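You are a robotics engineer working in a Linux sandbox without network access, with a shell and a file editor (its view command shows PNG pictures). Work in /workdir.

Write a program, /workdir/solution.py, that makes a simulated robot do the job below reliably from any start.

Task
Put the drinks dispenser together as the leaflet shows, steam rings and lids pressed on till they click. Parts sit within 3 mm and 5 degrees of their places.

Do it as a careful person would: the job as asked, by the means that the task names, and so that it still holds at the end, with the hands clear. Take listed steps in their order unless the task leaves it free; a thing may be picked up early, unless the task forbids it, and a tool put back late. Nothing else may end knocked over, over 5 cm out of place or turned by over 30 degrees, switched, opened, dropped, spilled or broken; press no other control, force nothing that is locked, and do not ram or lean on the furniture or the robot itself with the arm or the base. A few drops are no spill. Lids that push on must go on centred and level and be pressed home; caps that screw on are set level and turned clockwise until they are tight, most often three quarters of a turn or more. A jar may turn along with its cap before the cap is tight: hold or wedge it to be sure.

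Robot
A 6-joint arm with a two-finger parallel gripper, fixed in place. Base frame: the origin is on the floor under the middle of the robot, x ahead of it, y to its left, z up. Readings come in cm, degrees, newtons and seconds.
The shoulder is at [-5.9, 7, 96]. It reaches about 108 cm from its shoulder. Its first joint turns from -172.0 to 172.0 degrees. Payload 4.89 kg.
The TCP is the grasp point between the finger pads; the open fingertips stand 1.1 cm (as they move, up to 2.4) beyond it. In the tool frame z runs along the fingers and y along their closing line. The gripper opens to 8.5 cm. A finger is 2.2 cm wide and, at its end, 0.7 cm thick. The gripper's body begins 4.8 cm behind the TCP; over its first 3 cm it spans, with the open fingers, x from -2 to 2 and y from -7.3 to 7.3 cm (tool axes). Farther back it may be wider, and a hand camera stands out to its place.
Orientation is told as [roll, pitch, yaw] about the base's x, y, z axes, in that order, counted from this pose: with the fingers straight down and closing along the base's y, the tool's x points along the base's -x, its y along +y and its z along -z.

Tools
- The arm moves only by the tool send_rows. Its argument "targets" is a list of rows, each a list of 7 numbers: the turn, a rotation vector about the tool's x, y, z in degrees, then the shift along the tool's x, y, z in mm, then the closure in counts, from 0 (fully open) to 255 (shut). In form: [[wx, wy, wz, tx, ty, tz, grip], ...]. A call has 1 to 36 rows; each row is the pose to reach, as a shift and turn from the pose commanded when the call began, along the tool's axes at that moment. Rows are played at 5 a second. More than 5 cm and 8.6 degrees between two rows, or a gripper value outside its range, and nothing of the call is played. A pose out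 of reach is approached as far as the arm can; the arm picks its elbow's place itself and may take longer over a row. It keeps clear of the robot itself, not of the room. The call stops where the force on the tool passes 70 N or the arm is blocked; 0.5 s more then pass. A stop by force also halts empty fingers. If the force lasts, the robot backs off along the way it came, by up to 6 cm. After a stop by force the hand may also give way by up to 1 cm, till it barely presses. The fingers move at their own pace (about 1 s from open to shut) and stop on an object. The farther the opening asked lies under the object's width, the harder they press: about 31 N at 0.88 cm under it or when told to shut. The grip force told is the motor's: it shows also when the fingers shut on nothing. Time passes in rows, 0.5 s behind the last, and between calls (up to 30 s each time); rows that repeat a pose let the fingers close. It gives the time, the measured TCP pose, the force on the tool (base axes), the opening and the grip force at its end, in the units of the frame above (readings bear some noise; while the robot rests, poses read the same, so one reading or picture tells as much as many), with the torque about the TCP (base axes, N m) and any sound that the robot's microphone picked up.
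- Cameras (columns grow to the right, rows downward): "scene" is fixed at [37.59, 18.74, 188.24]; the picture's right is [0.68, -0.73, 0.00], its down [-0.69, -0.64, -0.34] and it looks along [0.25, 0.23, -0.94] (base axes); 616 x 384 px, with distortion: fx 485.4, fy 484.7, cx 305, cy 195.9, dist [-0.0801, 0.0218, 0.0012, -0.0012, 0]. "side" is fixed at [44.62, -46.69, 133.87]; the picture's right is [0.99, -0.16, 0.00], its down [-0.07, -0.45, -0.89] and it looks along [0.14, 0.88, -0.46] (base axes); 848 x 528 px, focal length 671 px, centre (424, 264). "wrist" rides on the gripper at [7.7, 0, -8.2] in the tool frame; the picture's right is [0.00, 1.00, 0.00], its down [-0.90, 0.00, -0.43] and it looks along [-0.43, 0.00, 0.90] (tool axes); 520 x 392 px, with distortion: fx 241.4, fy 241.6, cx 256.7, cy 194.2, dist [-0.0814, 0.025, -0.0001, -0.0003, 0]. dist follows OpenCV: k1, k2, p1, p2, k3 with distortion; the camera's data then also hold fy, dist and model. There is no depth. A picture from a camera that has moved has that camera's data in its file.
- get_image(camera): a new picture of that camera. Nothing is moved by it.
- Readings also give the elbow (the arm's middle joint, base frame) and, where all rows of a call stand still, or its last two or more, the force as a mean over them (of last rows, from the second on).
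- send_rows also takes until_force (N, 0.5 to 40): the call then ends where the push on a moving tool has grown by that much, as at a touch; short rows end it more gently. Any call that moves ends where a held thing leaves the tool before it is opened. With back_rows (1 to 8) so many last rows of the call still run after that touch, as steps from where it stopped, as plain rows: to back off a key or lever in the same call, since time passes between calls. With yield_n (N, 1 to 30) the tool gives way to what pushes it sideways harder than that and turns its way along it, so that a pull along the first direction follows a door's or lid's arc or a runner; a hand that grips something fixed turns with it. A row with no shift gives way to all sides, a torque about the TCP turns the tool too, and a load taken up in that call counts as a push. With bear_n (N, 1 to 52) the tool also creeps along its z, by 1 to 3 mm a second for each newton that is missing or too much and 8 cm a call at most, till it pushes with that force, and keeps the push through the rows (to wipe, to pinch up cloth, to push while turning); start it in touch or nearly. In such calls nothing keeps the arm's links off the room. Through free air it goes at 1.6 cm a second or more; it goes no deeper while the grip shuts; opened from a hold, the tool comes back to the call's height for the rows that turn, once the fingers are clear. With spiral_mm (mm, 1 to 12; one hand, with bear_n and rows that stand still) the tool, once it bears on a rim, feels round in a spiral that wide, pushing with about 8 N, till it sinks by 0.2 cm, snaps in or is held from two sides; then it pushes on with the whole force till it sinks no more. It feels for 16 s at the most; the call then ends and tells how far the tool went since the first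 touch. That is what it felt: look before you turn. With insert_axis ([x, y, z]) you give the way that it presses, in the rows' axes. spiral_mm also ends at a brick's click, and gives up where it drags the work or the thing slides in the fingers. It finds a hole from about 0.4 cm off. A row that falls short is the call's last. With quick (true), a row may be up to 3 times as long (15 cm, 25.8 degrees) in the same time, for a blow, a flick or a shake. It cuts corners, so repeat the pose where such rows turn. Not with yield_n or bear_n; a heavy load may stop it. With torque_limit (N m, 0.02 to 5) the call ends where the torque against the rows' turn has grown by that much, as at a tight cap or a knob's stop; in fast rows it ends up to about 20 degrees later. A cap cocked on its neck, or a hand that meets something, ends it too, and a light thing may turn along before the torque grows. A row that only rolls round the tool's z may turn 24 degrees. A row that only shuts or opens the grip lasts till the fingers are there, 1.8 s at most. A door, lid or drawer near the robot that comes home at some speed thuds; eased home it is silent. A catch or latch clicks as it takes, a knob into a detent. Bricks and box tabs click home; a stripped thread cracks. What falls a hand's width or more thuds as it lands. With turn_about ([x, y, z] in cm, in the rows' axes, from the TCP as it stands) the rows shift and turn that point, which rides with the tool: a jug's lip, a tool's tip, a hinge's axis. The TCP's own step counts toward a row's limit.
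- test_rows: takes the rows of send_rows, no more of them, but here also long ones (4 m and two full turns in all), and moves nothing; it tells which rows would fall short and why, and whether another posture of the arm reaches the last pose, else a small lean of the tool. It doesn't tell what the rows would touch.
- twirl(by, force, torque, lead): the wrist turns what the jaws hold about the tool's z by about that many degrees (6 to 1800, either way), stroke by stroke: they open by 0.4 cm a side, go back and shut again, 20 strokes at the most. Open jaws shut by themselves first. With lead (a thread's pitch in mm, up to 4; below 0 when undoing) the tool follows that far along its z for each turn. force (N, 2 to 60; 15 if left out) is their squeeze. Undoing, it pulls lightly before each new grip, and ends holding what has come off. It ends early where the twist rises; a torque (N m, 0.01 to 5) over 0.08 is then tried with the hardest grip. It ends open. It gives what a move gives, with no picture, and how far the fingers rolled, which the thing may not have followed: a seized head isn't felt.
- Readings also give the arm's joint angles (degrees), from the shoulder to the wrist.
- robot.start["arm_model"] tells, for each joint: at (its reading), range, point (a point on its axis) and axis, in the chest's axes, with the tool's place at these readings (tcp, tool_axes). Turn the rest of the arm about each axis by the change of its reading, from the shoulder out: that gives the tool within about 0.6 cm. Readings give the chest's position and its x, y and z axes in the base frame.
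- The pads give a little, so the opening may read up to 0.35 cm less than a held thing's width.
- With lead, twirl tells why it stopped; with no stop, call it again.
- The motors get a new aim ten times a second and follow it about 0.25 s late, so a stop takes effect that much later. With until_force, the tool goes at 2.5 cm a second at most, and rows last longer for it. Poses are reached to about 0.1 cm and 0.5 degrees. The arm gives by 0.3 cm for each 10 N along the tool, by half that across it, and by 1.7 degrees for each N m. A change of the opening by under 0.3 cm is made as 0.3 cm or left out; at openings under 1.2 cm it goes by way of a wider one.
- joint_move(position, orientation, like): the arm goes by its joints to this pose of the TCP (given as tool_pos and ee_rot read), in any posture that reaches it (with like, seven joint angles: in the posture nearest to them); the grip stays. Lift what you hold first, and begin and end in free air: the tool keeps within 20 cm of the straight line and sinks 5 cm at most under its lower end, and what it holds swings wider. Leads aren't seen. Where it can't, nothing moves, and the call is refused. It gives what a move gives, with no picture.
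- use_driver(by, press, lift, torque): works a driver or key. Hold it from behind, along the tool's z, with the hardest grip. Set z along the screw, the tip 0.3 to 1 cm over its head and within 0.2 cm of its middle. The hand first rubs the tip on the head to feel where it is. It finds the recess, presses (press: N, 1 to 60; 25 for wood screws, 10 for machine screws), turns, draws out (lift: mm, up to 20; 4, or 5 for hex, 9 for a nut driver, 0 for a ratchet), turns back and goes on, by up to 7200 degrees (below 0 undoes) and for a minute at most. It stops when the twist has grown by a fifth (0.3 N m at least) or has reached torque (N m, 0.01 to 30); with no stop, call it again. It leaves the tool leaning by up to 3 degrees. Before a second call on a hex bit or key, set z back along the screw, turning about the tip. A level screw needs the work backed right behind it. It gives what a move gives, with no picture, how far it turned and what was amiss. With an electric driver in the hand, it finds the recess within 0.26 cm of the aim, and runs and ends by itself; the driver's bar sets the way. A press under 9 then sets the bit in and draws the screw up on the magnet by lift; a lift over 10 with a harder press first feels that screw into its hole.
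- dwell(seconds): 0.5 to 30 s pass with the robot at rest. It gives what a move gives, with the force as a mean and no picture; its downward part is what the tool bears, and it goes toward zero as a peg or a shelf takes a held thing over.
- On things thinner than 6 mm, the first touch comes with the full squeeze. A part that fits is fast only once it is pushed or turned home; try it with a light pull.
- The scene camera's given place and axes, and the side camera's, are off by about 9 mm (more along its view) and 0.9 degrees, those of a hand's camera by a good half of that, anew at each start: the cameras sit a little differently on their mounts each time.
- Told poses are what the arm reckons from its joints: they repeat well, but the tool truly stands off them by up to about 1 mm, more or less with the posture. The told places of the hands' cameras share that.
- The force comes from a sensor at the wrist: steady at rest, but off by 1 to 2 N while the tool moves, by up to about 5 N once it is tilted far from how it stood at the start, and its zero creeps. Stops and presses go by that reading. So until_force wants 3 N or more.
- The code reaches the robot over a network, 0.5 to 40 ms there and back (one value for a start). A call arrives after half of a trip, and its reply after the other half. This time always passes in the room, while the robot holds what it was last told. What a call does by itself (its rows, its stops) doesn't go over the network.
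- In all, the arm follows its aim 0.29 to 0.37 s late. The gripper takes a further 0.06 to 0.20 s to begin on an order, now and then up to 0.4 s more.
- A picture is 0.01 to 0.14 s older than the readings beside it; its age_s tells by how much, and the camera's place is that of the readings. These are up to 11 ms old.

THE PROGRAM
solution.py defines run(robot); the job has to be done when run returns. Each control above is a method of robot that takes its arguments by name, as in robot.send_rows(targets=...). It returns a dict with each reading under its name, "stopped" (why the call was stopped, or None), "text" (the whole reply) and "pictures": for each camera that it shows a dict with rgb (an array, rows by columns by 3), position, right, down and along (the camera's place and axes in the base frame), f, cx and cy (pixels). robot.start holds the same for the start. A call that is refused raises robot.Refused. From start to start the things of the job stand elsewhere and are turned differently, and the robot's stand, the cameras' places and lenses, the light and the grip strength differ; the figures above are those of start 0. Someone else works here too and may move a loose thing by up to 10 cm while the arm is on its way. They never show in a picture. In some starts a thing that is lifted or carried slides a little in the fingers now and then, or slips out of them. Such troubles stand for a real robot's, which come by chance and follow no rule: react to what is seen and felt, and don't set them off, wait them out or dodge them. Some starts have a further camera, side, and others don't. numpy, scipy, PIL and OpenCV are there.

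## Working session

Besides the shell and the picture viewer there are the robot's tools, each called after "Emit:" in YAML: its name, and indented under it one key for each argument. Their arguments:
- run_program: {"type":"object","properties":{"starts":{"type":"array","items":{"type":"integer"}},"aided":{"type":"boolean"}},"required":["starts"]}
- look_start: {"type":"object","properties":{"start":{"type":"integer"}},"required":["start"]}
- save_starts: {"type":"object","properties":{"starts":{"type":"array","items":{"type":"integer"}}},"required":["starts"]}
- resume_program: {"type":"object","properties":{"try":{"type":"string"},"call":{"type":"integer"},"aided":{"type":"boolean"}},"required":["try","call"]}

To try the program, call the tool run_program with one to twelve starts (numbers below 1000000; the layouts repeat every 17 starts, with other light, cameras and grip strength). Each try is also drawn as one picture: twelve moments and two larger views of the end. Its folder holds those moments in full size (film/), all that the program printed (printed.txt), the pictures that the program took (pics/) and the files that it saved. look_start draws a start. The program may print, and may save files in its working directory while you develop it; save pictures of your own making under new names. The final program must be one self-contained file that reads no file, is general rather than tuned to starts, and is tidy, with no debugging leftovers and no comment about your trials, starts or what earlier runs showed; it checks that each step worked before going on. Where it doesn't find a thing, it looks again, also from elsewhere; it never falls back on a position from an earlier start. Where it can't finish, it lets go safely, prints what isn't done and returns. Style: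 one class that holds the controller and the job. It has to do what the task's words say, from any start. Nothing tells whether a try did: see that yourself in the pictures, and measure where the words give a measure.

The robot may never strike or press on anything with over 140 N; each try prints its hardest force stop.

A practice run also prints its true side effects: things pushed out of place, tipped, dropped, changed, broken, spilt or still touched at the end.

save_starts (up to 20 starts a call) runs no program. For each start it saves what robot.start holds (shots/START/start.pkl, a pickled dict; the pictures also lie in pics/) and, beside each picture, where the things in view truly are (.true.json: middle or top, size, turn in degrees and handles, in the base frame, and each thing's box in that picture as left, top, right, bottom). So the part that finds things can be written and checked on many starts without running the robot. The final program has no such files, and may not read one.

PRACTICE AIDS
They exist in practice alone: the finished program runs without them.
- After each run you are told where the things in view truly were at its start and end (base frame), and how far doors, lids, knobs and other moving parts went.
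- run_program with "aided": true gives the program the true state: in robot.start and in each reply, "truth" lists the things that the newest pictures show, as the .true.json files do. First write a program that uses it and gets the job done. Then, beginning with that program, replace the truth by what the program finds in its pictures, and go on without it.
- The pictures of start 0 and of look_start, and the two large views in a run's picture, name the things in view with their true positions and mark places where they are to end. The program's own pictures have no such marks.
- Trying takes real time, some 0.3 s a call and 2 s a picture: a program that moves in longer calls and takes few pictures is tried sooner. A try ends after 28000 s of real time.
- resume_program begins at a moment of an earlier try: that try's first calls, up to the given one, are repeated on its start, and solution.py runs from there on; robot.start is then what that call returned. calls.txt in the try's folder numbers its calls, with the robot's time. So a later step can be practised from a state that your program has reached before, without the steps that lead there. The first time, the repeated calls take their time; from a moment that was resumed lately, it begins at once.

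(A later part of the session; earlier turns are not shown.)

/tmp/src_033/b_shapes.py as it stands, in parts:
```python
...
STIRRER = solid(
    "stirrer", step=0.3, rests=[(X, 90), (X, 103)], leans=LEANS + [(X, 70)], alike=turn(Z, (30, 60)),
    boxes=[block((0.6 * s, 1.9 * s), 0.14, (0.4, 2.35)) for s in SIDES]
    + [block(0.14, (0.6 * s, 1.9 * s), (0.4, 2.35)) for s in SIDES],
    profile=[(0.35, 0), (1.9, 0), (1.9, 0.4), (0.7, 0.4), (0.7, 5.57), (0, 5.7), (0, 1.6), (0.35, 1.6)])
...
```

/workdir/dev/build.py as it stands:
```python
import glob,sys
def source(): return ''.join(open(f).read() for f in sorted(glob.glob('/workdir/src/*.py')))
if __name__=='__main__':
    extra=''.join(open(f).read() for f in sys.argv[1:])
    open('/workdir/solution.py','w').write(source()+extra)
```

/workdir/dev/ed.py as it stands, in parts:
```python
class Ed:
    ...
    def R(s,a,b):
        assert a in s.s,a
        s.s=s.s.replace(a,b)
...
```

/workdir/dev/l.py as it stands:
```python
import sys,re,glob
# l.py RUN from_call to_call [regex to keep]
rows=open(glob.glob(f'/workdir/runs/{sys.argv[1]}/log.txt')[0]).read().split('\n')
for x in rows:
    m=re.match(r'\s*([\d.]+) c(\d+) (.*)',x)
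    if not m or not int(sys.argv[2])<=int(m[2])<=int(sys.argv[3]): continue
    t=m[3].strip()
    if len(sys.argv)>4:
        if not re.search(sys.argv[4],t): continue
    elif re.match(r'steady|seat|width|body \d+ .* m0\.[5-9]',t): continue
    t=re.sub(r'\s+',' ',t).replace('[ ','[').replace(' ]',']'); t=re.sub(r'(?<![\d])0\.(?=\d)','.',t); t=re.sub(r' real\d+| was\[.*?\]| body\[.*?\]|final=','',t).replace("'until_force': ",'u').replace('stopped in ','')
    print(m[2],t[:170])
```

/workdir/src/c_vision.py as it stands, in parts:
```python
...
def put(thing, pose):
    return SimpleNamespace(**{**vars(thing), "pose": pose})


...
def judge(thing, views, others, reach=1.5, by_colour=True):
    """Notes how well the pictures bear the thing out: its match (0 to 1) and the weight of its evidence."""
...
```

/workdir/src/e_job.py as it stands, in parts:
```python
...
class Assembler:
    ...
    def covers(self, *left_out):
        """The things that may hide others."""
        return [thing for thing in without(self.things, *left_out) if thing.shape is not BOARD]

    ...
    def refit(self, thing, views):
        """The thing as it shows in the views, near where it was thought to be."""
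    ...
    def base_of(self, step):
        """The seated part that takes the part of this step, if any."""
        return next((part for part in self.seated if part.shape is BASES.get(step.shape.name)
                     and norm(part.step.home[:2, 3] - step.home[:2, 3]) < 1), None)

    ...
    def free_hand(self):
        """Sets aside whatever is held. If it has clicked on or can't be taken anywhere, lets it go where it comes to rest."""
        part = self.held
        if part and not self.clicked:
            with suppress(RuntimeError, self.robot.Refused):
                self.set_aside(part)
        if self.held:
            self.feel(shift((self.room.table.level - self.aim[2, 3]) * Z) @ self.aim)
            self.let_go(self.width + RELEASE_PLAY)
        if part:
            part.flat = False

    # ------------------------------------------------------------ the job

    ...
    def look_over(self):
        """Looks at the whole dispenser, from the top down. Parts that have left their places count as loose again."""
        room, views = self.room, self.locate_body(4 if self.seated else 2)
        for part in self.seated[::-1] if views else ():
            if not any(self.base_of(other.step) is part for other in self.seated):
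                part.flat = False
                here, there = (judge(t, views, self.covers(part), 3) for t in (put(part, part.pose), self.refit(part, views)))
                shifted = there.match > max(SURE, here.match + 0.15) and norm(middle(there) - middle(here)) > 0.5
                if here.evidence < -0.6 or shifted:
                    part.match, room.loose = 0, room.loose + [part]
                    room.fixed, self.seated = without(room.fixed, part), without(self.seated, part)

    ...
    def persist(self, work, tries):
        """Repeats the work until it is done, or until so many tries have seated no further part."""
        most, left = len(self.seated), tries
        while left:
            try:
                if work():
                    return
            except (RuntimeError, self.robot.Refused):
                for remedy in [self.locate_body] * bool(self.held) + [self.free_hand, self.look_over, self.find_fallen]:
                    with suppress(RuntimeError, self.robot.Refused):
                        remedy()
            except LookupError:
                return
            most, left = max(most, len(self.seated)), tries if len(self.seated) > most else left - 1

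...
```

```bash
cd /workdir/dev; python l.py 033_start97 560 680 | head -120
```

```text
563 > {u28} heard: snap | row 16: touch [-1.3 -.3 3.2]
563 feel short 2.11 [-.01 -0. -2.11]
565 press True
565 == step 19 lid
565 grasp lid green True cost.4 w1.0 lean0 phi0 st51
569 refit lid v1 m.59 e3.8 g.59 flat [.12 .08 -0.] #71
575 hold lid m.43 w.99 [-.12 .01 .82] [-.02 1.89 .01] #72
576 > {u5} row 7: the held thing left the tool [-1.4 -.1 .3]
576 !! the part slipped out
585 refit lid v4 m.59 e8.9 g.59 tilt0 [-.02 -.04 -0.]
585 refit lid v4 m.64 e10.0 g.64 tilt0 [.02 .02 -.03]
585 refit stirrer v4 m.12 e-.9 g.35 tilt3 [-.07 -.14 .01] true[-.01 .24 .28]
585 refit stirrer v4 m.00 e-.0 g.00 tilt1 [0. 0. 0.] true[.05 -.2 .23]
585 refit stirrer v4 m.00 e-.0 g.00 tilt0 [0. 0. 0.] true[-.02 -.04 .29]
585 refit canister v4 m.53 e8.1 g.53 tilt1 [-.02 .02 .09] true[-0. .07 .09]
585 refit ring v4 m.74 e9.5 g.74 tilt1 [-.1 -.13 .01]
585 refit ring v4 m.72 e9.0 g.72 tilt1 [0. .01 -.1]
585 refit ring v4 m.73 e9.2 g.73 tilt0 [-.02 .07 -.01] true[.02 .03 .16]
585 refit grid v4 m.55 e9.2 g.55 tilt4 [.11 .13 -.31] true[.23 .09 .33]
585 look_over 19 18
589 refit lid v2 m.62 e6.9 g.62 tilt1 [-.02 .06 .4]
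589 located lid m.62 [64.2 43.24 96.29] tilt1
589 == step 16 stirrer
593 refit stirrer v2 m.00 e-.0 g.00 tilt0 [0. 0. 0.] true[-.08 .1 .29] #74
601 refit stirrer v6 m.00 e-.0 g.00 tilt0 [0. 0. 0.] true[-.08 .1 .29] #76
601 located stirrer m.60 [56.3 35.69 78.68] tilt134
605 refit stirrer v2 m.13 e-2.1 g.27 tilt135 [.03 -.05 .03] #78
613 refit stirrer v6 m.22 e-.9 g.33 tilt136 [-.01 -.02 0.] #80
613 !! part not found
621 refit lid v4 m.52 e7.2 g.52 tilt0 [-0. -.04 -0.]
621 refit lid v4 m.64 e10.0 g.64 tilt1 [.03 0. -.03]
621 refit stirrer v4 m.00 e-.0 g.00 tilt1 [0. 0. 0.] true[.05 -.22 .21]
621 refit stirrer v4 m.00 e-.0 g.00 tilt0 [0. 0. 0.] true[-.03 -.07 .26]
621 refit canister v4 m.61 e9.5 g.62 tilt0 [-.03 .05 .18] true[-0. .02 -.03]
621 refit ring v4 m.68 e8.3 g.68 tilt1 [-.08 -.12 .04]
621 refit ring v4 m.70 e8.6 g.70 tilt1 [.02 .02 -.12]
621 refit ring v4 m.70 e8.2 g.70 tilt0 [-.02 .06 -.04] true[.01 .02 .17]
621 refit grid v4 m.49 e5.3 g.49 tilt2 [.08 .07 -.11] true[.26 .13 .11]
621 look_over 18 18
621 == step 16 stirrer
677 refit stirrer v4 m.30 e.7 g.34 tilt96 [.06 .03 -.08] #82
677 located stirrer m.40 [49.96 40.63 75.97] tilt136
677 !! no grip on the part
```

```bash
cd /workdir/dev; grep -n "== step 2\|== step 1 " ../runs/033_start97/log.txt | head; python l.py 033_start97 60 200 | sed -n 1,90p; grep -n "BASES" ../src/*.py
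```

```text
19: 130.6 c61 == step 1 drip grid real251
28: 172.4 c81 == step 1 drip grid real302
52: 262.5 c124 == step 1 drip grid real402
61: 289.8 c140 == step 1 drip grid real435
68: 309.3 c152 == step 1 drip grid real454
77: 345.2 c170 == step 1 drip grid real489
98: 413.5 c202 == step 2 nozzle real557
61 body 1 [.03 .08 -0. .06] m.42 e2.5
61 refit pan v1 m.55 e5.0 g.55 tilt1 [.06 -.1 -.03] true[.01 .08 .17] #3
61 home? True [.07 -.03 -.05 -.4 .21 .95]
61 == step 1 drip grid
66 refit grid v2 m.73 e19.6 g.73 flat [-.03 -0. -0.] true[.06 -.06 .12]
66 located grid m.73 [72.43 21.87 75.38] tilt0 true[.07 -.07 .12]
66 grasp grid grey False cost15.1 w5.6 lean0 phi0 st60
70 refit grid v1 m.65 e10.7 g.65 flat [-.04 -.01 -0.] true[.11 -.06 .12] #4
77 hold grid m.58 w5.6 [-.01 -.07 .01] [-0. -.03 .2] #5
79 feel short .16 [-.01 .01 -.16]
81 == step 1 drip grid
86 refit grid v2 m.58 e12.4 g.58 flat [.02 -.01 -0.]
86 located grid m.58 [56.84 36.59 86.11] tilt0
86 grasp grid grey True cost6.4 w5.6 lean52 phi52 st64
90 refit grid v1 m.60 e10.2 g.60 tilt2 [-.08 -.07 -.02] #6
97 body 1 [.02 -.11 -.01 -.04] m.42 e2.0
97 hold grid m.52 w5.6 [-.02 -.01 0.] [-.26 -.12 .41] #7
100 lead_in True tool-way [-.02 .01 -.04]
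105 body 1 [-0. 0. -0. .02] m.20 e-.4
105 refit grid v1 m.35 e1.9 g.35 tilt1 [-.03 .02 -.01] #8
107 feel short .18 [-.02 .02 -.17]
110 > {u5} row 10: touch [-1.3 -.5 2.2]
110 PROUD .55 lean12
110 feel short .95 [.03 .03 -.94]
113 > {u5} row 9: touch [-1.5 -.8 1.]
113 PROUD .56 lean12
113 feel short .98 [-.07 0. -.97]
115 !! the grid doesn't lie flush
124 refit pan v4 m.52 e4.6 g.52 tilt5 [.14 .07 .09] true[-.05 .09 .22]
124 look_over 1 1
124 == step 1 drip grid
128 refit grid v2 m.26 e.4 g.26 tilt3 [-.18 .01 .35] #10
128 located grid m.65 [51.38 37.16 76.71] tilt18 true[.42 -1.16 -.21]
132 refit grid v2 m.72 e18.8 g.72 tilt18 [.02 .07 -.04] true[.4 -1.23 -.17]
132 located grid m.72 [51.4 37.23 76.67] tilt18 true[.4 -1.23 -.17]
132 !! no grip on the part
140 refit pan v4 m.49 e4.8 g.49 tilt6 [-.09 -.03 .14] true[.16 .2 .15]
140 look_over 1 1
140 == step 1 drip grid
144 refit grid v2 m.68 e16.5 g.68 tilt17 [.02 .05 -.18] true[.38 -1.27 .01]
144 located grid m.68 [51.42 37.27 76.49] tilt17 true[.38 -1.27 .01]
144 !! no grip on the part
152 refit pan v4 m.52 e5.1 g.52 tilt5 [.07 .09 .05] true[.01 .07 .27]
152 look_over 1 1
152 == step 1 drip grid
156 refit grid v2 m.69 e10.0 g.69 tilt17 [-0. .06 -.04] true[.39 -1.33 .05]
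156 located grid m.74 [51.84 36. 76.26] tilt17 true[-.04 -0. .24]
156 grasp grid grey False cost18.1 w5.6 lean42 phi32 st37
160 refit grid v1 m.74 e14.1 g.74 tilt17 [-.07 .08 -.04] true[.03 -.08 .27] #11
166 body 1 [.02 -.08 -.02 -.09] m.36 e2.4
166 hold grid m.70 w5.6 [-.02 -.1 -.02] [-.04 .13 -.5] true[-.05 -.16 .23] #12
170 == step 1 drip grid
175 refit grid v2 m.66 e16.6 g.66 flat [-.02 -.08 -0.] true[.02 -.07 .14]
175 located grid m.66 [56.78 36.47 86.06] tilt0 true[.02 -.07 .14]
175 grasp grid grey True cost6.5 w5.6 lean52 phi52 st64
179 refit grid v1 m.70 e12.7 g.70 flat [-.14 -.09 -0.] true[.16 .02 .14] #13
185 body 1 [-.02 -.09 -.01 .12] m.39 e1.6
185 hold grid m.72 w5.6 [-.42 0. .55] [-.35 -3.64 .62] true[.19 .03 .2] #14
188 lead_in True tool-way [.04 -.08 -.09]
194 body 1 [0. .02 0. .02] m.22 e-.2
194 refit grid v1 m.60 e6.6 g.60 tilt2 [.1 .01 -0.] true[.16 -.06 .2] #15
199 > {u5} row 14: touch [-.2 -.5 1.]
199 PROUD -.09 lean12
199 feel short .29 [.05 .01 -.29]
../src/d_planning.py:27:BASES = {GRID.name: PAN, FUNNEL.name: NOZZLE, RING.name: FUNNEL, STIRRER.name: CANISTER, LID.name: CANISTER}
../src/e_job.py:440:        return next((part for part in self.seated if part.shape is BASES.get(step.shape.name)
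```

```bash
cd /workdir/dev; python l.py 033_start202 20 110 | sed -n 1,50p
```

```text
38 stock True [.02 .24 -.66 .53 .04 .53] body:.70 leaflet:.91t60 board:.00 board:.00 holder:.74 holder:.72 holder:.81 canister:.65 canister:.64 canister:.67 lid:.68 lid:.72 
38 grasp lid brown False cost.6 w1.0 lean0 phi0 st59
42 refit lid v1 m.66 e4.5 g.66 flat [.01 .03 0.] #1
49 body 1 [.03 .01 -0. .01] m.45 e1.6
49 hold lid m.56 w.99 [-.01 .01 -0.] [-0. .04 .02] #2
51 feel short .23 [-.06 -.01 -.22]
53 grasp body dark grey 0 cost.0 w6.36 lean10 phi10 st73
61 > {} row 6: the held thing left the tool [.3 -.5 .6]
61 !! the part slipped out
66 look_over 0 0
66 grasp body dark grey 0 cost.0 w6.36 lean10 phi10 st73
76 > {} row 6: the held thing left the tool [.2 -1.1 .6]
76 !! the part slipped out
81 look_over 0 0
81 body in reach True
81 body in reach True
81 == step 0 drip pan
85 refit pan v2 m.61 e9.8 g.61 flat [.04 -.01 -0.] true[.03 -.04 .01]
85 located pan m.61 [92.47 40.94 75.69] tilt0 true[.03 -.04 .01]
89 refit lid v2 m.62 e6.5 g.62 flat [.15 .01 0.]
89 located lid m.62 [45.34 64.95 76.28] tilt0
89 grasp lid brown False cost.4 w1.0 lean0 phi0 st65
93 refit lid v1 m.59 e3.7 g.59 flat [0. -.04 0.] #3
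99 body 1 [0. .01 0. 0.] m.37 e1.0
99 hold lid m.49 w.99 [-.05 .02 -0.] [-.01 .06 .05] #4
103 grasp pan grey True cost2.9 w3.5 lean10 phi10 st77
107 refit pan v1 m.56 e5.0 g.56 flat [0. .02 -0.] true[.02 -.06 .01] #5
```

```bash
cd /workdir/runs; for d in 02[4-9]_* 03*; do n=$(grep -c "grasp body" $d/log.txt 2>/dev/null); if [ "${n:-0}" -gt 0 ]; then s=${d##*start}; echo "$d L$((s%17)) n$n $(grep -A6 'grasp body' $d/log.txt | grep -o 'lean[0-9]* \|row [0-9]*: the held thing left\|!!.*' | tr '\n' ' ')"; fi; done; sed -n '/^def body_move/,/^$/p' ../src/d_planning.py; grep -n "BODY = " -A12 ../src/b_shapes.py
```

```text
024_start15 L15 n5 lean10  row 13: the held thing left lean10  lean10  lean10  lean10  
024_start4 L4 n1 lean0  
024_start6 L6 n1 lean0  
025_start15 L15 n2 lean10  lean10  
026_start15 L15 n1 lean10  
026_start20 L3 n1 lean0  
026_start22 L5 n1 lean0  
026_start32 L15 n1 lean10  
027_start37 L3 n1 lean0  
027_start38 L4 n1 lean0  
027_start39 L5 n1 lean0  
027_start40 L6 n1 lean0  row 6: the held thing left 
027_start43 L9 n2 lean0  row 6: the held thing left lean0  
027_start49 L15 n1 lean10  
028_start54 L3 n1 lean0  
029_start54 L3 n1 lean0  
029_start72 L4 n1 lean0  
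029_start73 L5 n1 lean0  
030_start66 L15 n1 lean10  
030_start72 L4 n1 lean0  
030_start74 L6 n1 lean0  
030_start77 L9 n1 lean0  
032_start83 L15 n3 lean10  row 11: the held thing left !! the part slipped out lean10  row 8: the held thing left !! the part slipped out lean10  
032_start88 L3 n1 lean0  
032_start89 L4 n1 lean0  
032_start90 L5 n1 lean0  
032_start91 L6 n1 lean0  
033_start202 L15 n2 lean10  row 6: the held thing left !! the part slipped out lean10  row 6: the held thing left !! the part slipped out 
033_start94 L9 n1 lean0  
def body_move(room, steps):
    """A move that brings the body to where the arm can work on it, a short one if that will do.

133:BODY = solid(
134-    "body", step=0.7,
135-    boxes=[block(11.92, (-0.7, 8.25), (0, TOP_Z)), block(12, (-8.2, -0.7), (0, FLOOR_Z)),
136-           block(12, (-7.9, -0.7), (10.5, SHELF_Z)), block(10.15, (-2.1, -0.7), (FLOOR_Z, 2.1))]
137-    + [block((10.15 * s, 10.95 * s), (-8.2, -0.7), (FLOOR_Z, 2.1)) for s in SIDES]
138-    + [block((x + 2.78 * s, x + 3.18 * s), (SEAT_Y - 3, SEAT_Y + 3), (TOP_Z, RAIL_Z)) for x in LANES for s in SIDES]
139-    + [block((x - 2.2, x + 2.2), (SEAT_Y + 3.68 * s, SEAT_Y + 4.08 * s), (TOP_Z, RAIL_Z)) for x in LANES for s in SIDES],
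140-    marks=[along_circle(np.array([x, HOLE_Y, SHELF_Z]), 0.95, 0.25) for x in LANES]
141-    + [along_box(block((x - 1.8, x + 1.8), (SEAT_Y - 1.4, SEAT_Y + 1.4), (15.02, 15.02)), 0.7) for x in LANES])
142-PAN = solid(
143-    "drip pan", step=0.5, leans=[(axis, a * s) for axis, a in LONG_LEANS for s in SIDES],
144-    boxes=[block(9.96, 2.77, (0, 0.3)), block(1.73, (-7.16, -2.77), (0.22, 1.22))]
145-    + [block(9.96, (2.54 * s, 2.77 * s), (0, 1.4)) for s in SIDES]
```

```bash
cd /workdir/dev; cat > /tmp/e1.py <<'EOF'
from ed import Ed
with Ed('src/e_job.py') as e:
    e.R('''        """Looks at the whole dispenser, from the top down. Parts that have left their places count as loose again."""
''', '''        """Looks at the whole dispenser, from the top down. Parts that have left their places count as loose again.

        A stirrer is told by its canister, which hides it.
        """
''')
    e.R('''                part.flat = False
                here, there = (judge(t, views, self.covers(part), 3) for t in (put(part, part.pose), self.refit(part, views)))
''', '''                shown = self.base_of(part.step) if part.shape is STIRRER else part
                part.flat = shown.flat = False
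                here, there = (judge(t, views, self.covers(shown), 3) for t in (put(shown, shown.pose), self.refit(shown, views)))
''')
    e.R('''[self.locate_body] * bool(self.held) + [self.free_hand, self.look_over, self.find_fallen]:''', '''(self.locate_body, self.free_hand, self.find_fallen, self.look_over):''')
EOF
PYTHONPATH=. python /tmp/e1.py; cd ..; cat src/a_geometry.py src/d_planning.py
```

```text
"""Assembles the drinks dispenser in the leaflet's order.

Lengths are in cm, poses are 4 x 4 matrices in the robot's base frame. Every thing has a small solid model.
The models are fitted to the edges in the wrist camera's pictures, and they also serve to choose grips and paths
that touch nothing.
"""
from collections import namedtuple
from contextlib import suppress
from functools import partial
from itertools import islice, permutations, product
from types import SimpleNamespace

import cv2
import numpy as np
from scipy import ndimage
from scipy.spatial import ConvexHull
from scipy.spatial.transform import Rotation

X, Y, Z = np.eye(3)


# ---------------------------------------------------------------- poses

def norm(v):
    return np.linalg.norm(v, axis=-1)


def unit(v):
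    return v / np.maximum(norm(v), 1e-9)[..., None]


def frame(rotation=np.eye(3), place=(0, 0, 0)):
    rotation, place = np.asarray(rotation, float), np.asarray(place, float)
    pose = np.zeros(np.broadcast_shapes(rotation.shape[:-2], place.shape[:-1]) + (4, 4))
    pose[..., :3, :3], pose[..., :3, 3], pose[..., 3, 3] = rotation, place, 1
    return pose


def shift(*place):
    return frame(place=place[0] if len(place) == 1 else place)


def turn(axis, degrees):
    return frame(Rotation.from_rotvec(np.multiply.outer(np.radians(degrees), axis)).as_matrix())


def twist(step):
    """The pose for a shift (first three) and a rotation vector (last three)."""
    return frame(Rotation.from_rotvec(step[3:]).as_matrix(), step[:3])


def untwist(pose):
    return np.concatenate([pose[..., :3, 3], Rotation.from_matrix(pose[..., :3, :3]).as_rotvec()], -1)


def inverse(pose):
    back = np.swapaxes(pose[..., :3, :3], -1, -2)
    return frame(back, -(back @ pose[..., :3, 3:])[..., 0])


def moved(pose, points):
    return points @ np.swapaxes(pose[..., :3, :3], -1, -2) + pose[..., None, :3, 3]


def angle_between(a, b):
    return np.degrees(np.arccos(np.clip((a * b).sum(-1), -1, 1)))


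def heading(pose):
    return np.degrees(np.arctan2(pose[1, 0], pose[0, 0]))


def stood(pose, level):
    """The pose, set upright at this height."""
    return shift(*pose[:2, 3], level) @ turn(Z, heading(pose))


def bearing(degrees):
    a = np.radians(degrees)
    return np.stack([np.cos(a), np.sin(a), 0 * a], -1)


def blend(start, end, shares):
    """Poses on the straight way from start to end."""
    swing = Rotation.from_matrix(end[:3, :3] @ start[:3, :3].T).as_rotvec()
    shares = np.asarray(shares, float)[:, None]
    return frame(Rotation.from_rotvec(shares * swing).as_matrix() @ start[:3, :3],
                 start[:3, 3] + shares * (end[:3, 3] - start[:3, 3]))


def gaps(path):
    """Shift and turn (degrees) between the poses of a path."""
    steps = untwist(inverse(path[:-1]) @ path[1:])
    return norm(steps[:, :3]), np.degrees(norm(steps[:, 3:]))


def line(*poses, step=0.5):
    path = [poses[0][None]]
    for start, end in zip(poses, poses[1:]):
        far, swing = gaps(np.array([start, end]))
        count = int(max(far[0] / step, swing[0] / (4 * step))) + 1
        path.append(blend(start, end, np.arange(1, count + 1) / count))
    return np.concatenate(path)


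# ---------------------------------------------------------------- the arm and the hand

UPPER_ARM, FOREARM, SIDE_STEP, WRIST_LINK, HAND_LENGTH = 42.5, 39.2, 13.4, 10.0, 24.2
FULL_STRETCH = 81.4
FULL_OPENING = 8.5
FINGERS_DOWN = np.diag([-1.0, 1.0, -1.0])
CAMERA_MOUNT = frame(np.array([[0, 1, 0], [-0.9031, 0, -0.4294], [-0.4294, 0, 0.9031]]).T, (7.7, 0, -8.2))


def posture(poses, shoulder):
    """For tool poses: base turn, reach and height of the wrist, slope of the wrist link, wrist bend, tool roll."""
    along = poses[..., :3, 2]
    wrist = poses[..., :3, 3] - HAND_LENGTH * along - shoulder
    base = np.arctan2(wrist[..., 1], wrist[..., 0]) - np.arcsin(SIDE_STEP / np.maximum(norm(wrist[..., :2]), 14))
    out, across = bearing(np.degrees(base)), bearing(np.degrees(base) + 90)
    link = unit(np.cross(along, across))
    inner = wrist - WRIST_LINK * link
    return np.stack([base, (inner * out).sum(-1), inner[..., 2], np.arctan2(link[..., 2], (link * out).sum(-1)),
                     np.radians(angle_between(along, across)),
                     np.arctan2((poses[..., :3, 1] * link).sum(-1), -(poses[..., :3, 0] * link).sum(-1))], -1)


def arm_frames(q, shoulder):
    """For postures: the tool pose and the points elbow, forearm's end, wrist, hand's root."""
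    base, reach, height, slope, bend, roll = (q[..., i, None] for i in range(6))
    out, across = bearing(np.degrees(q[..., 0])), bearing(np.degrees(q[..., 0]) + 90)
    link = np.cos(slope) * out + np.sin(slope) * Z
    along = np.cos(bend) * across + np.sin(bend) * np.cross(across, link)
    tool_x = np.sin(roll) * np.cross(link, along) - np.cos(roll) * link
    inner = shoulder + reach * out + height * Z
    root = inner + SIDE_STEP * across + WRIST_LINK * link
    span = np.hypot(reach, height)
    lean = np.arctan2(height, reach) + np.arccos(np.clip(
        (UPPER_ARM ** 2 + span ** 2 - FOREARM ** 2) / (2 * UPPER_ARM * span), -1, 1))
    elbow = shoulder + UPPER_ARM * (np.cos(lean) * out + np.sin(lean) * Z)
    pose = frame(np.stack([tool_x, np.cross(along, tool_x), along], -1), root + HAND_LENGTH * along)
    return pose, elbow, inner, inner + SIDE_STEP * across, root


def stretch(q):
    return np.hypot(q[..., 1], q[..., 2])


def reachable(q):
    return ((stretch(q) < FULL_STRETCH) & (q[..., 1] > 17) & (abs(q[..., 0]) < np.radians(165))
            & (abs(q[..., 3]) < np.radians(80)) & (abs(q[..., 4] - np.pi / 2) < np.radians(72))
            & (abs(q[..., 5]) < np.radians(170)))


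def fingertip(opening):
    """How far the fingertips stand beyond the TCP."""
    return np.sqrt(5.714 ** 2 - (opening / 2 - 0.49) ** 2) - 3.203


def hand_balls(opening):
    """Balls (x, y, z, radius) that fill the hand at this opening, in the tool frame. The pads come first."""
    half, tip = opening / 2, fingertip(opening)
    inner, outer = np.array([half + 0.75, tip - 4.45]), np.array([half + 2.55, tip - 5.1])
    knuckle = np.array([np.interp(opening, (0, 5), (5.7, 6.25)), np.interp(opening, (0, 5.25, 8.5), (-6.5, -7.7, -8.95))])
    finger = [(x, half + 0.35, tip - back, 0.35) for x in (-0.75, 0, 0.75) for back in np.arange(0.35, 3.75, 0.6)]
    finger += [(x, half + y, tip, 0) for x in (-1.1, 0, 1.1) for y in (0, 0.7)]
    finger += [(x, half + 0.82, tip - back, 0.5) for x in (-0.55, 0.55) for back in (1.1, 1.9, 2.7, 3.5)]
    for start, end, count, wide, radius in ((inner, outer, 3, 0.7, 0.7), (inner, (1.3, -7.75), 4, 1.15, 0.7),
                                            (outer, knuckle, 5, 0.55, 0.75), (knuckle, (3, -10), 3, 0.5, 0.9)):
        finger += [(x, y, z, radius) for y, z in np.linspace(start, end, count) for x in (-wide, wide)]
    rest = [(0, y, -6.45, 1.55) for y in (-1.3, 0, 1.3)] + [(0, y, -8.4, 2) for y in (-2.5, 0, 2.5)]
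    rest += [(0, 0, z, 4) for z in (-12.8, -15, -18)] + [(0, 0, -21, 4.6), (8.15, 0, -10, 2), (5.8, 0, -11.2, 1.2)]
    rest += [(-4.4, y, z, 1.6) for y in (-0.7, 0.7) for z in (-9.7, -11.4)]
    return np.concatenate([np.stack([finger, np.multiply(finger, (1, -1, 1, 1))], 1).reshape(-1, 4), rest])


# ---------------------------------------------------------------- the leaflet's steps

def lane_steps(shape, colours, y, z, depth, drop=0.0, press=False):
    """Three steps that lower a part into each lane: it enters this deep, and may be let drop the last bit."""
    return [Step(shape, colour, frame(place=[(x, y, z + depth + 2.5), (x, y, z + depth + 0.35), (x, y, z + drop)]),
                 shift(x, y, z), press) for x, colour in zip(LANES, colours)]


def leaflet_steps(flavours):
    """The steps in order. A way and a home are poses of the part in the body's frame."""
    bay = shift(0, BAY_Y, FLOOR_Z)
    return ([Step(PAN, "grey", bay @ frame(place=[(0, -7, 2.2), (0, -1, 1.4), (0, -1, 0.05), (0, 0, 0.05)]), bay, False),
             Step(GRID, "grey", bay @ frame(place=[(0, -9.5, 2.6), (0, -3, 2.3), (0, -3, 1.4)]), bay @ shift(0, 0, 0.9), False)]
            + lane_steps(NOZZLE, ["red"] * 3, HOLE_Y, SHELF_Z - 2.2, 2.2, drop=0.6)
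            + lane_steps(FUNNEL, ["white"] * 3, HOLE_Y, SHELF_Z, 1.0)
            + lane_steps(RING, ["blue"] * 3, HOLE_Y, SHELF_Z + 2.8, 0.6, press=True)
            + lane_steps(CANISTER, flavours, SEAT_Y, TOP_Z, 0.8)
            + lane_steps(STIRRER, ["white"] * 3, SEAT_Y, TOP_Z + 0.3, 6.3, drop=0.5)
            + lane_steps(LID, flavours, SEAT_Y, TOP_Z + 6, 0.6, press=True))


Step = namedtuple("Step", "shape colour way home press")
STAGES = {PAN.name: shift(0, SEAT_Y, RAIL_Z) @ turn(Z, (0, 180)),
          GRID.name: frame(place=[(7.5 * s, -6, SHELF_Z) for s in SIDES])}
BASES = {GRID.name: PAN, FUNNEL.name: NOZZLE, RING.name: FUNNEL, STIRRER.name: CANISTER, LID.name: CANISTER}


# ---------------------------------------------------------------- grips

PICK_PLAY, RELEASE_PLAY = 1.1, 0.7
BACK_OFF = 6.0
ROOMY = 2.5
WORKABLE = 5.5
ANY_TILT, SOME_TILT = range(-135, 136, 15), (0, 10, -10, 20, -20, 32, -32, 45, -45)


def give_grips(shape, spins, *kinds):
    """Notes the shape's grips: tool poses in its frame, by kind and by the spins that leave the shape the same.

    A kind is a width, frames whose y is the closing line, heights of the pads' lowest corner in those frames,
    tilts about the closing line, and a cost.
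    """
    grips = []
    for width, seats, lows, tilts, cost in kinds:
        balls = hand_balls(width + 0.2)
        for seat, low, lean in product(seats, lows, tilts):
            aside, a = 0.55 * np.clip(lean / 35, -1, 1), np.radians(lean)
            height = low + 0.45 * max(np.cos(a), 0) + (1.1 - abs(aside)) * abs(np.sin(a))
            pose = seat @ shift(height * Z) @ turn(Y, lean) @ frame(FINGERS_DOWN) @ shift(aside, 0, 0.45 - fingertip(width))
            swept = moved(pose @ frame(place=np.outer((0, -1, -2, -4), Z)), balls[:, :3])
            if (distance(shape, swept.reshape(-1, 3)).reshape(4, -1) - balls[:, 3]).min() > 0.03:
                grips.append((pose, width, cost + 0.5 * lows.index(low) + abs(lean) / 90))
    poses, shape.widths, shape.costs = map(np.array, zip(*grips))
    shape.spins = turn(Z, np.arange(spins) * 360 / spins)
    shape.grips = shape.spins @ poses[:, None]


def seats(headings, *places):
    return [shift(x, y, 0) @ turn(Z, yaw) for x, y in places or [(0, 0)] for yaw in headings]


def by_its_ends(length):
    return length, [shift(x, 0, length / 2) @ turn(X, 90) for x in (0, 0.5, -0.5)], (-0.45, -0.15), (0,), 2


def upturned(width, yaw):
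    """Grips on the plate of a ring or lid that lies upside down."""
    return width, [shift(0, 0, 1.38) @ turn(Z, yaw) @ turn(X, 180)], (0.15,), (0, 32, -32, 45, -45, 55, -55), 1


give_grips(BODY, 1, (6.36, seats((90, 270), (0, SEAT_Y - 1.5)), (TOP_Z + 0.1,), SOME_TILT[:7], 0))
give_grips(PAN, 1, (3.5, seats((90, 270), (0, -5.9), (0, -5.0)), (0.2,), SOME_TILT, 0),
           (4.65, seats((0, 180), (0, -4.85)), (0.45,), SOME_TILT, 2),
           (5.6, seats((0, 180), (4, 0), (-4, 0), (7, 0), (-7, 0)), (0.2,), range(-60, 61, 20), 3))
give_grips(GRID, 2, (5.6, seats([0], (6.8, 0), (7.8, 0)), (-0.55,), (52, 57, 62), 0),
           (5.6, seats([0], (0, 0), (3, 0), (-3, 0)), (0.2,), SOME_TILT, 0.5))
give_grips(NOZZLE, 24, (2.8, seats([0]), (2.3, 1.9, 1.2), ANY_TILT, 0), (1.7, seats([0]), (0.3, -0.4, -1), ANY_TILT, 1),
           by_its_ends(3.2))
give_grips(FUNNEL, 24, (5.2, seats([0]), (2.0, 2.4), ANY_TILT, 0), (3.6, seats([0]), (-0.3, -1), ANY_TILT, 1), by_its_ends(3.4))
give_grips(RING, 24, (5.2, seats([0]), (0.65, 0.3), ANY_TILT, 0), by_its_ends(1.4), upturned(5.2, 0))
give_grips(CANISTER, 1, (5.4, seats((90, 270), (0, 0), (0, 2), (0, -2)), (4.6, 5.2, 3.0), ANY_TILT, 0),
           (7.2, seats((0, 180)), (4.0, 5.0), ANY_TILT, 0.9))
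give_grips(STIRRER, 24, (1.4, seats([0]), (4.2, 4.6, 3.4), ANY_TILT, 0), (3.8, seats([0]), (0.1,), ANY_TILT, 1.5))
give_grips(LID, 2, (1.0, seats([90]), (1.55,), SOME_TILT, 0), (3.5, seats([0]), (1.55,), SOME_TILT, 0.3),
           (5.4, seats([90]), (0.65,), ANY_TILT, 0.6), (7.2, seats([0]), (0.65,), ANY_TILT, 0.9),
           upturned(5.4, 90), upturned(7.2, 0))


def top_pushes(shape, *kinds):
    """Tool poses with the parted fingertips' lower edges on top of a ring or lid. A kind is an opening and a heading."""
    pushes = [(opening, shift(0, 0, 1.37) @ shape.spins @ turn(Z, yaw) @ turn(Y, lean) @ frame(FINGERS_DOWN)
               @ shift(1.1 * np.sign(lean), 0, -fingertip(opening))) for opening, yaw in kinds for lean in SOME_TILT]
    widths, grips = map(np.array, zip(*pushes))
    return SimpleNamespace(widths=widths, grips=grips)


RING.pushes = top_pushes(RING, (3.8, 0))
LID.pushes = top_pushes(LID, (3.4, 90), (5.4, 0))

# The parted fingertips' leading corners on the grid's front slat.
GRID.pushes = SimpleNamespace(widths=np.full(4, 7.0), grips=np.array(
    [[shift(0, -2.8, 1.0) @ turn(X, lean) @ turn(Z, 90 * side) @ frame(FINGERS_DOWN) @ shift(1.1 * side, 0, -fingertip(7))
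      for side in SIDES] for lean in (12, 20, 30, 40)]))


# ---------------------------------------------------------------- free space

def free_space(room, points, radii, things):
    """For each set of balls, its least gap from the table and the things; what is roomy isn't measured closely."""
    gap = points[..., 2] - radii - room.table.level
    radii = np.broadcast_to(radii, gap.shape)
    low, high = points.reshape(-1, 3).min(0, initial=np.inf), points.reshape(-1, 3).max(0, initial=-np.inf)
    for thing in things:
        centre, reach = middle(thing), thing.shape.radius + ROOMY
        if gap.size and norm(centre - centre.clip(low, high)) < reach + radii.max():
            near = norm(points - centre) < reach + radii
            local, size = moved(inverse(thing.pose), points[near]), radii[near]
            found = box_distance(thing.shape.bounds[None], local)[:, 0] - size
            close = found < ROOMY
            found[close] = distance(thing.shape, local[close]) - size[close]
            gap[near] = np.minimum(gap[near], found)
    return gap.min(-1, initial=ROOMY)


def clearance(room, poses, opening, things, load=()):
    """For each tool pose, the least gap that hand, arm and load (points in the tool frame) leave."""
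    balls = np.concatenate([hand_balls(opening), np.pad(np.reshape(load, (-1, 3)), ((0, 0), (0, 1)))])
    _, *joints = arm_frames(posture(poses, room.shoulder), room.shoulder)
    links = [a + share * (b - a) for a, b, count in zip(joints, joints[1:], (8, 3, 3)) for share in np.linspace(0, 1, count)]
    return np.minimum(free_space(room, moved(poses, balls[:, :3]), balls[:, 3], things),
                      free_space(room, np.stack(links, 1), 5.5, things))


def awkwardness(room, poses):
    """A cost for each tool pose: infinite out of reach, and rising with lean, stretch and roll."""
    q, lean = posture(poses, room.shoulder), angle_between(poses[..., :3, 2], -Z)
    cost = ((lean / 35) ** 2 + np.interp(stretch(q), (76, 80, FULL_STRETCH), (0, 1, 4))
            + np.interp(np.degrees(abs(q[..., 5])), (138, 160, 170), (0, 0.8, 5)))
    return np.where(reachable(q) & (lean < 66), cost, np.inf)


def backing(pose):
    """The hand's poses as it draws back from a grip."""
    return np.stack([pose @ shift(0, 0, -back) for back in (0, 1, 2.5, BACK_OFF)])


def rising(pose):
    """The way straight down to a pose."""
    return frame(place=np.outer((4, 2, 0.8, 0), Z)) @ pose


def grip_costs(room, shape, way, play, fixed, loose):
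    """The cost of each grip for leading a thing along a way of poses, with the hand coming or going at the last.

    Fixed things in the way rule a grip out. Loose ones make it dear, as they have to be put aside first.
    """
    held = line(*way, step=1.5)[:, None, None] @ shape.grips
    free = backing(held[-1])
    cost = np.max([awkwardness(room, poses) for poses in (held[0], held[-1], free[-1])], 0)
    for things, price in ((fixed, np.inf), (loose, 20)):
        gap = np.full(cost.shape, ROOMY)
        for width in np.unique(shape.widths):
            for poses, opening in [(p, min(width + play, FULL_OPENING)) for p in free] + [(p, width) for p in held[::-1]]:
                left = np.isfinite(cost) & (gap > 0.05) & (shape.widths == width)[:, None]
                if left.any():
                    gap[left] = np.minimum(gap[left], clearance(room, poses[left], opening, things))
        cost = cost + np.where(gap > 0.05, 2 * np.maximum(0.7 - gap, 0) + 0.2 * (ROOMY - gap), price)
    return cost


def in_the_way(room, way, grip, opening, things, shape=None):
    """The things that the hand, or the shape that it leads, would touch along a way."""
    poses = line(*way, step=1.0)
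    hand = np.concatenate([poses @ grip, backing(way[-1] @ grip)])
    swept = moved(poses, shape.rim[::3] + 0.5 * Z).reshape(1, -1, 3) if shape else np.zeros((1, 0, 3))
    floor = clearance(room, hand, opening, []).min()
    return [thing for thing in things if clearance(room, hand, opening, [thing]).min() < min(0.05, floor)
            or distance(thing.shape, moved(inverse(thing.pose), swept[0])).min(initial=np.inf) < 0.8]


# ---------------------------------------------------------------- moves

def parking_places(room, shape, things, rests):
    """Poses at rest on free places that are easy to reach. The long parts go on the empty body."""
    if shape.name in STAGES:
        return [room.body.pose @ place for place in STAGES[shape.name] for _ in rests]
    spots = lattice((*room.table.low, 0), (*room.table.high, 0), 2)
    spots = spots[(inset(room.table, spots) > 6) & (norm(spots[:, :2] - room.shoulder[:2]) < 95)]
    spots[:, 2] = support(room.table, spots)
    gap = inset(room.table, spots) - 2
    if any(thing.shape in (PAN, GRID) for thing in room.loose):
        gap = np.minimum(gap, box_distance(block(22, (-20, 0), 9)[None], moved(inverse(room.body.pose), spots))[:, 0] + 3)
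    for thing in things:
        above = moved(inverse(thing.pose), spots + np.multiply.outer((0.5, 8, 16, 24), Z)[:, None])
        if thing.shape is BOARD:
            gap = np.minimum(gap, abs((abs(above[0, :, :2]) - BOARD.bounds[1, :2]).max(1)) + 1.5)
        else:
            gap = np.minimum(gap, box_distance(thing.shape.bounds[None], above)[..., 0].min(0) - 2 * (thing is room.body))
    merit = np.minimum(gap, 8) - 0.25 * np.maximum(abs(norm(spots[:, :2] - room.shoulder[:2]) - 66) - 10, 0)
    merit[gap < 4.5] = -np.inf
    places, upright = [], [thing for thing in things if thing.shape is not BOARD]
    for _ in range(3):
        if not np.isfinite(merit.max(initial=-np.inf)):
            break
        spot = spots[merit.argmax()]
        merit[norm(spots - spot) < 10] = -np.inf
        for rest in rests:
            for yaw in [0] if shape.round and abs(rest[2, 2]) > 0.99 else range(0, 360, 45):
                pose = turn(Z, yaw) @ rest @ shift(-shape.middle * (1, shape is not CANISTER, 1))
                pose = shift(spot - moved(pose, shape.rim)[:, 2].min() * Z) @ pose
                rim = moved(pose, shape.rim)
                foot = rim[rim[:, 2] < spot[2] + 1.2]
                if ((support(room.table, spot + 1.2 * (foot - spot)) == spot[2]).all()
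                        and overlap(SimpleNamespace(shape=shape, pose=pose), upright, 1.2) == 0):
                    places.append(pose)
    return places


def choose_move(room, part, way=None, barred=()):
    """The next move that brings the part nearer to the end of its way: straight there, or to a parking place.

    Without a way the part is just put aside. Grips near the barred tool poses are shunned.
    """
    shape, fixed, loose = part.shape, without(room.fixed, part), without(room.loose, part)
    start = grip_costs(room, shape, rising(part.pose), PICK_PLAY, fixed, loose) + shape.costs[:, None]
    for pose in barred:
        apart = untwist((inverse(pose) @ part.pose @ shape.grips).reshape(-1, 4, 4)).reshape(*start.shape, 6)
        start[(norm(apart[..., :3]) < 1.5) & (norm(apart[..., 3:]) < 0.4)] += 4
    ways = [way]
    costs = [np.full(start.shape, np.inf) if way is None else grip_costs(room, shape, way, RELEASE_PLAY, fixed, loose)]
    totals = np.array([(start.min(1) + costs[0].min(1)).min()])
    for rests in (shape.rests[:1], shape.rests[1:]):
        if totals.min() > 9 and np.isfinite(start.min()):
            for place in parking_places(room, shape, fixed + loose, rests):
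                ways.append(rising(place))
                costs.append(grip_costs(room, shape, ways[-1], PICK_PLAY, fixed + loose, []))
            best = np.array(costs).min(2)
            hops = (best[:, None] + best + shape.costs).min(2) + 5
            ahead = np.concatenate([[0], hops[1:, 0]])
            totals = (start.min(1) + best).min(1) + (0 if way is None else np.minimum(ahead, (hops + ahead).min(1)))
            if np.isfinite(totals.min()):
                break
    if not np.isfinite(totals.min()):
        return None
    goal = totals.argmin()
    kind = (start.min(1) + costs[goal].min(1)).argmin()
    rolls = [posture(pose @ shape.grips[kind], room.shoulder)[:, 5] for pose in (part.pose, ways[goal][-1])]
    pairs = start[kind][:, None] + costs[goal][kind] + 0.1 * abs(rolls[0][:, None] - rolls[1])
    if shape is STIRRER and goal == 0:
        pairs += 3 * (np.subtract.outer(np.arange(24), np.arange(24)) % 6 > 0)
    first, last = np.unravel_index(pairs.argmin(), pairs.shape)
    grip, width, spin = shape.grips[kind, first], shape.widths[kind], shape.spins[last] @ inverse(shape.spins[first])
    blockers = (in_the_way(room, rising(part.pose), grip, width + PICK_PLAY, loose)
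                + in_the_way(room, ways[goal] @ spin, grip, width + RELEASE_PLAY, loose, shape))
    return SimpleNamespace(grip=grip, width=width, spin=spin, way=ways[goal] @ spin, final=goal == 0, blockers=blockers,
                           cost=totals.min())


def working_cost(room, pose, steps):
    """How hard the hardest of the steps would be with the body at this pose."""
    fixed, worst = without(room.fixed, room.body) + [put(room.body, pose)], 0
    for step in steps:
        way = pose @ np.concatenate([[shift(0, 0, max(18 - step.way[0, 2, 3], 0)) @ step.way[0]], step.way])
        costs = grip_costs(room, step.shape, way, RELEASE_PLAY, fixed, []).min(1)
        if step.shape is GRID:
            staged = [grip_costs(room, GRID, rising(place), PICK_PLAY, fixed, []).min(1) for place in pose @ STAGES[GRID.name]]
            costs = np.maximum(costs, np.min(staged, 0))
        worst = max(worst, costs.min())
        if worst == np.inf:
            break
    return worst


def can_slide(room, pose):
    """Whether the body can slide to this pose past all fixed things, and stays well on the table."""
    swept = moved(line(room.body.pose, pose, step=2), along_box(block(12, 8.3, (0.7, 0.7)), 1)[:, 0])
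    if inset(room.table, swept[-1]).min() < 3:
        return False
    gap = np.min([distance(thing.shape, moved(inverse(thing.pose), swept.reshape(-1, 3))).reshape(len(swept), -1).min(1)
                  for thing in without(room.fixed, room.body)] + [np.full(len(swept), ROOMY)], 0)
    return gap.min() > min(0.6, gap[0] - 0.1)


def body_move(room, steps):
    """A move that brings the body to where the arm can work on it, a short one if that will do.

    Gives None if there is no need or no way.
    """
    body, fixed = room.body, without(room.fixed, room.body)
    hardest = [steps[i] for i in (0, 1, 11, 13)]
    least, move = working_cost(room, body.pose, hardest) - 1, None
    for span, yaws in ((3, range(-24, 25, 8)), (27, range(-135, 136, 15))):
        moves = np.array([(*place, yaw) for place in lattice((-span, -span, 0), (span, span, 0), 3) for yaw in yaws])
        poses = frame(place=moves[:, :3]) @ body.pose @ turn(Z, moves[:, 3])
        reach = norm(moved(poses, np.array([(0, -13, 0), (0, 4, 0)]))[..., :2] - room.shoulder[:2])
        brink = np.maximum(8 - inset(room.table, moved(poses, corners(BODY.bounds))).min(1), 0)
        order = np.argsort(np.maximum(abs(reach - 66) - 10, 0).sum(1) + 2 * brink + 0.2 * norm(moves * (1, 1, 1, 0.2)))
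        for pose in islice(filter(partial(can_slide, room), poses[order]), 60):
            if least < WORKABLE:
                return move
            way, cost = np.array([body.pose, pose]), working_cost(room, pose, hardest)
            if cost < least:
                costs = np.maximum(*(grip_costs(room, BODY, w, PICK_PLAY, fixed, []) for w in (way, way[::-1])))
                costs += BODY.costs[:, None] + awkwardness(room, line(*way)[:, None, None] @ BODY.grips).max(0)
                if np.isfinite(costs.min()):
                    least, grip = cost, BODY.grips[costs.argmin(), 0]
                    move = SimpleNamespace(grip=grip, width=BODY.widths[0], way=way,
                                           blockers=in_the_way(room, way, grip, FULL_OPENING, room.loose, BODY))
    return move


def route(room, start, end, opening, things, load=()):
    """The legs of a free way between two tool poses, as low as it may be, or None."""
    best, best_margin = None, -np.inf
    cruise = room.table.level + 12 if norm(end[:2, 3] - start[:2, 3]) > 6 and not len(load) else -np.inf
    for (leave, come), draw_in, rise in product(((0, 0), (5, 0), (0, 5), (5, 5)), (0, 14, -2), (0, 4, 8, 13, 18, 24, 31, 39)):
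        poses = np.array([start, start @ shift(0, 0, -leave), end @ shift(0, 0, -come), end])
        ends = posture(poses, room.shoulder)
        vias, heights = ends[1:3].copy(), poses[1:3, 2, 3]
        vias[:, 2] += np.maximum(max(heights.min(), cruise) + rise - heights, 0)
        limit = np.sqrt(np.maximum(stretch(ends[[0, 3]]).clip(79 - min(draw_in, 0)) ** 2 - vias[:, 2] ** 2, 0))
        vias[:, 1] = np.minimum(np.maximum(vias[:, 1] - draw_in, np.minimum(vias[:, 1], 30)), limit)
        stops = np.concatenate([ends[:2], vias, ends[2:]])
        if stretch(stops[1:]).max() > max(FULL_STRETCH + 0.2, stretch(stops[0]) + 0.01):
            continue
        legs = [arm_frames(np.linspace(a, b, 100), room.shoulder)[0] for a, b in zip(stops, stops[1:]) if norm(a - b) > 1e-6]
        if not legs:
            return []
        path = np.concatenate(legs)
        travel = np.concatenate([[0], np.cumsum(np.dot((1, 0.15), gaps(path)))])
        kept = np.searchsorted(travel, np.linspace(0, travel[-1], int(travel[-1] / 1.2) + 2)).clip(0, len(path) - 1)
        gap, travel = clearance(room, path[kept], opening, things, load), travel[kept]
        needed = np.minimum(gap[0] + 0.15 * travel, gap[-1] + 0.15 * (travel[-1] - travel)).clip(None, ROOMY) - 0.3
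        margin = (gap - needed).min()
        if margin >= 0:
            return legs
        if margin > best_margin and gap.min() > min(0.6, gap[0], gap[-1]) - 0.08:
            best, best_margin = legs, margin
    return best


def viewpoints(room, start, place, away, count, things):
    """Free tool poses that look at the place from sides as different as may be, in a handy order."""
    azimuth, elevation = np.array(list(product(range(0, 360, 20), (82, 68, 54, 42)))).T
    level, up = bearing(azimuth), np.radians(elevation)[:, None]
    rays = np.cos(up) * level + np.sin(up) * Z
    ahead = -np.cos(up - 0.2) * level - np.sin(up - 0.2) * Z
    right = np.cross(Z, -level)
    poses = frame(np.stack([right, np.cross(ahead, right), ahead], -1), place + away * rays) @ inverse(CAMERA_MOUNT)
    cost = 0.3 * awkwardness(room, poses)
    cost[clearance(room, poses, FULL_OPENING, things) < 2] = np.inf
    around = place + lattice((-1.5, -1.5, 0), (1.5, 1.5, 0), 1.5)
    tall = [thing for thing in things if thing.shape in (BODY, LEAFLET, CANISTER) and norm(middle(thing) - place) > 3]
    for i in np.flatnonzero(np.isfinite(cost)):
        cost[i] += 4 * hidden(SimpleNamespace(pose=poses[i] @ CAMERA_MOUNT), around, tall).mean()
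    rolls, roll, chosen = posture(poses, room.shoulder)[:, 5], posture(start, room.shoulder)[5], []
    apart = np.full(len(poses), 90.0)
    while len(chosen) < count and np.isfinite(cost.min()):
        chosen.append(np.argmin(cost + np.maximum(45 - apart, 0) / 12 + abs(rolls - roll) / count))
        cost[chosen[-1]], apart = np.inf, np.minimum(apart, angle_between(rays, rays[chosen[-1]]))
    chosen.sort(key=lambda i: rolls[i])
    return poses[chosen[::-1] if chosen and abs(rolls[chosen[-1]] - roll) < abs(rolls[chosen[0]] - roll) else chosen]
```

```bash
cd /workdir; python dev/build.py dev/trace.py && python -m py_compile solution.py && awk 'length>130' src/*.py | head; cat dev/cfg.json
```

```text
{"stop":20,"errors":30,"keep":1,"verbose":0,"drop":0}
```

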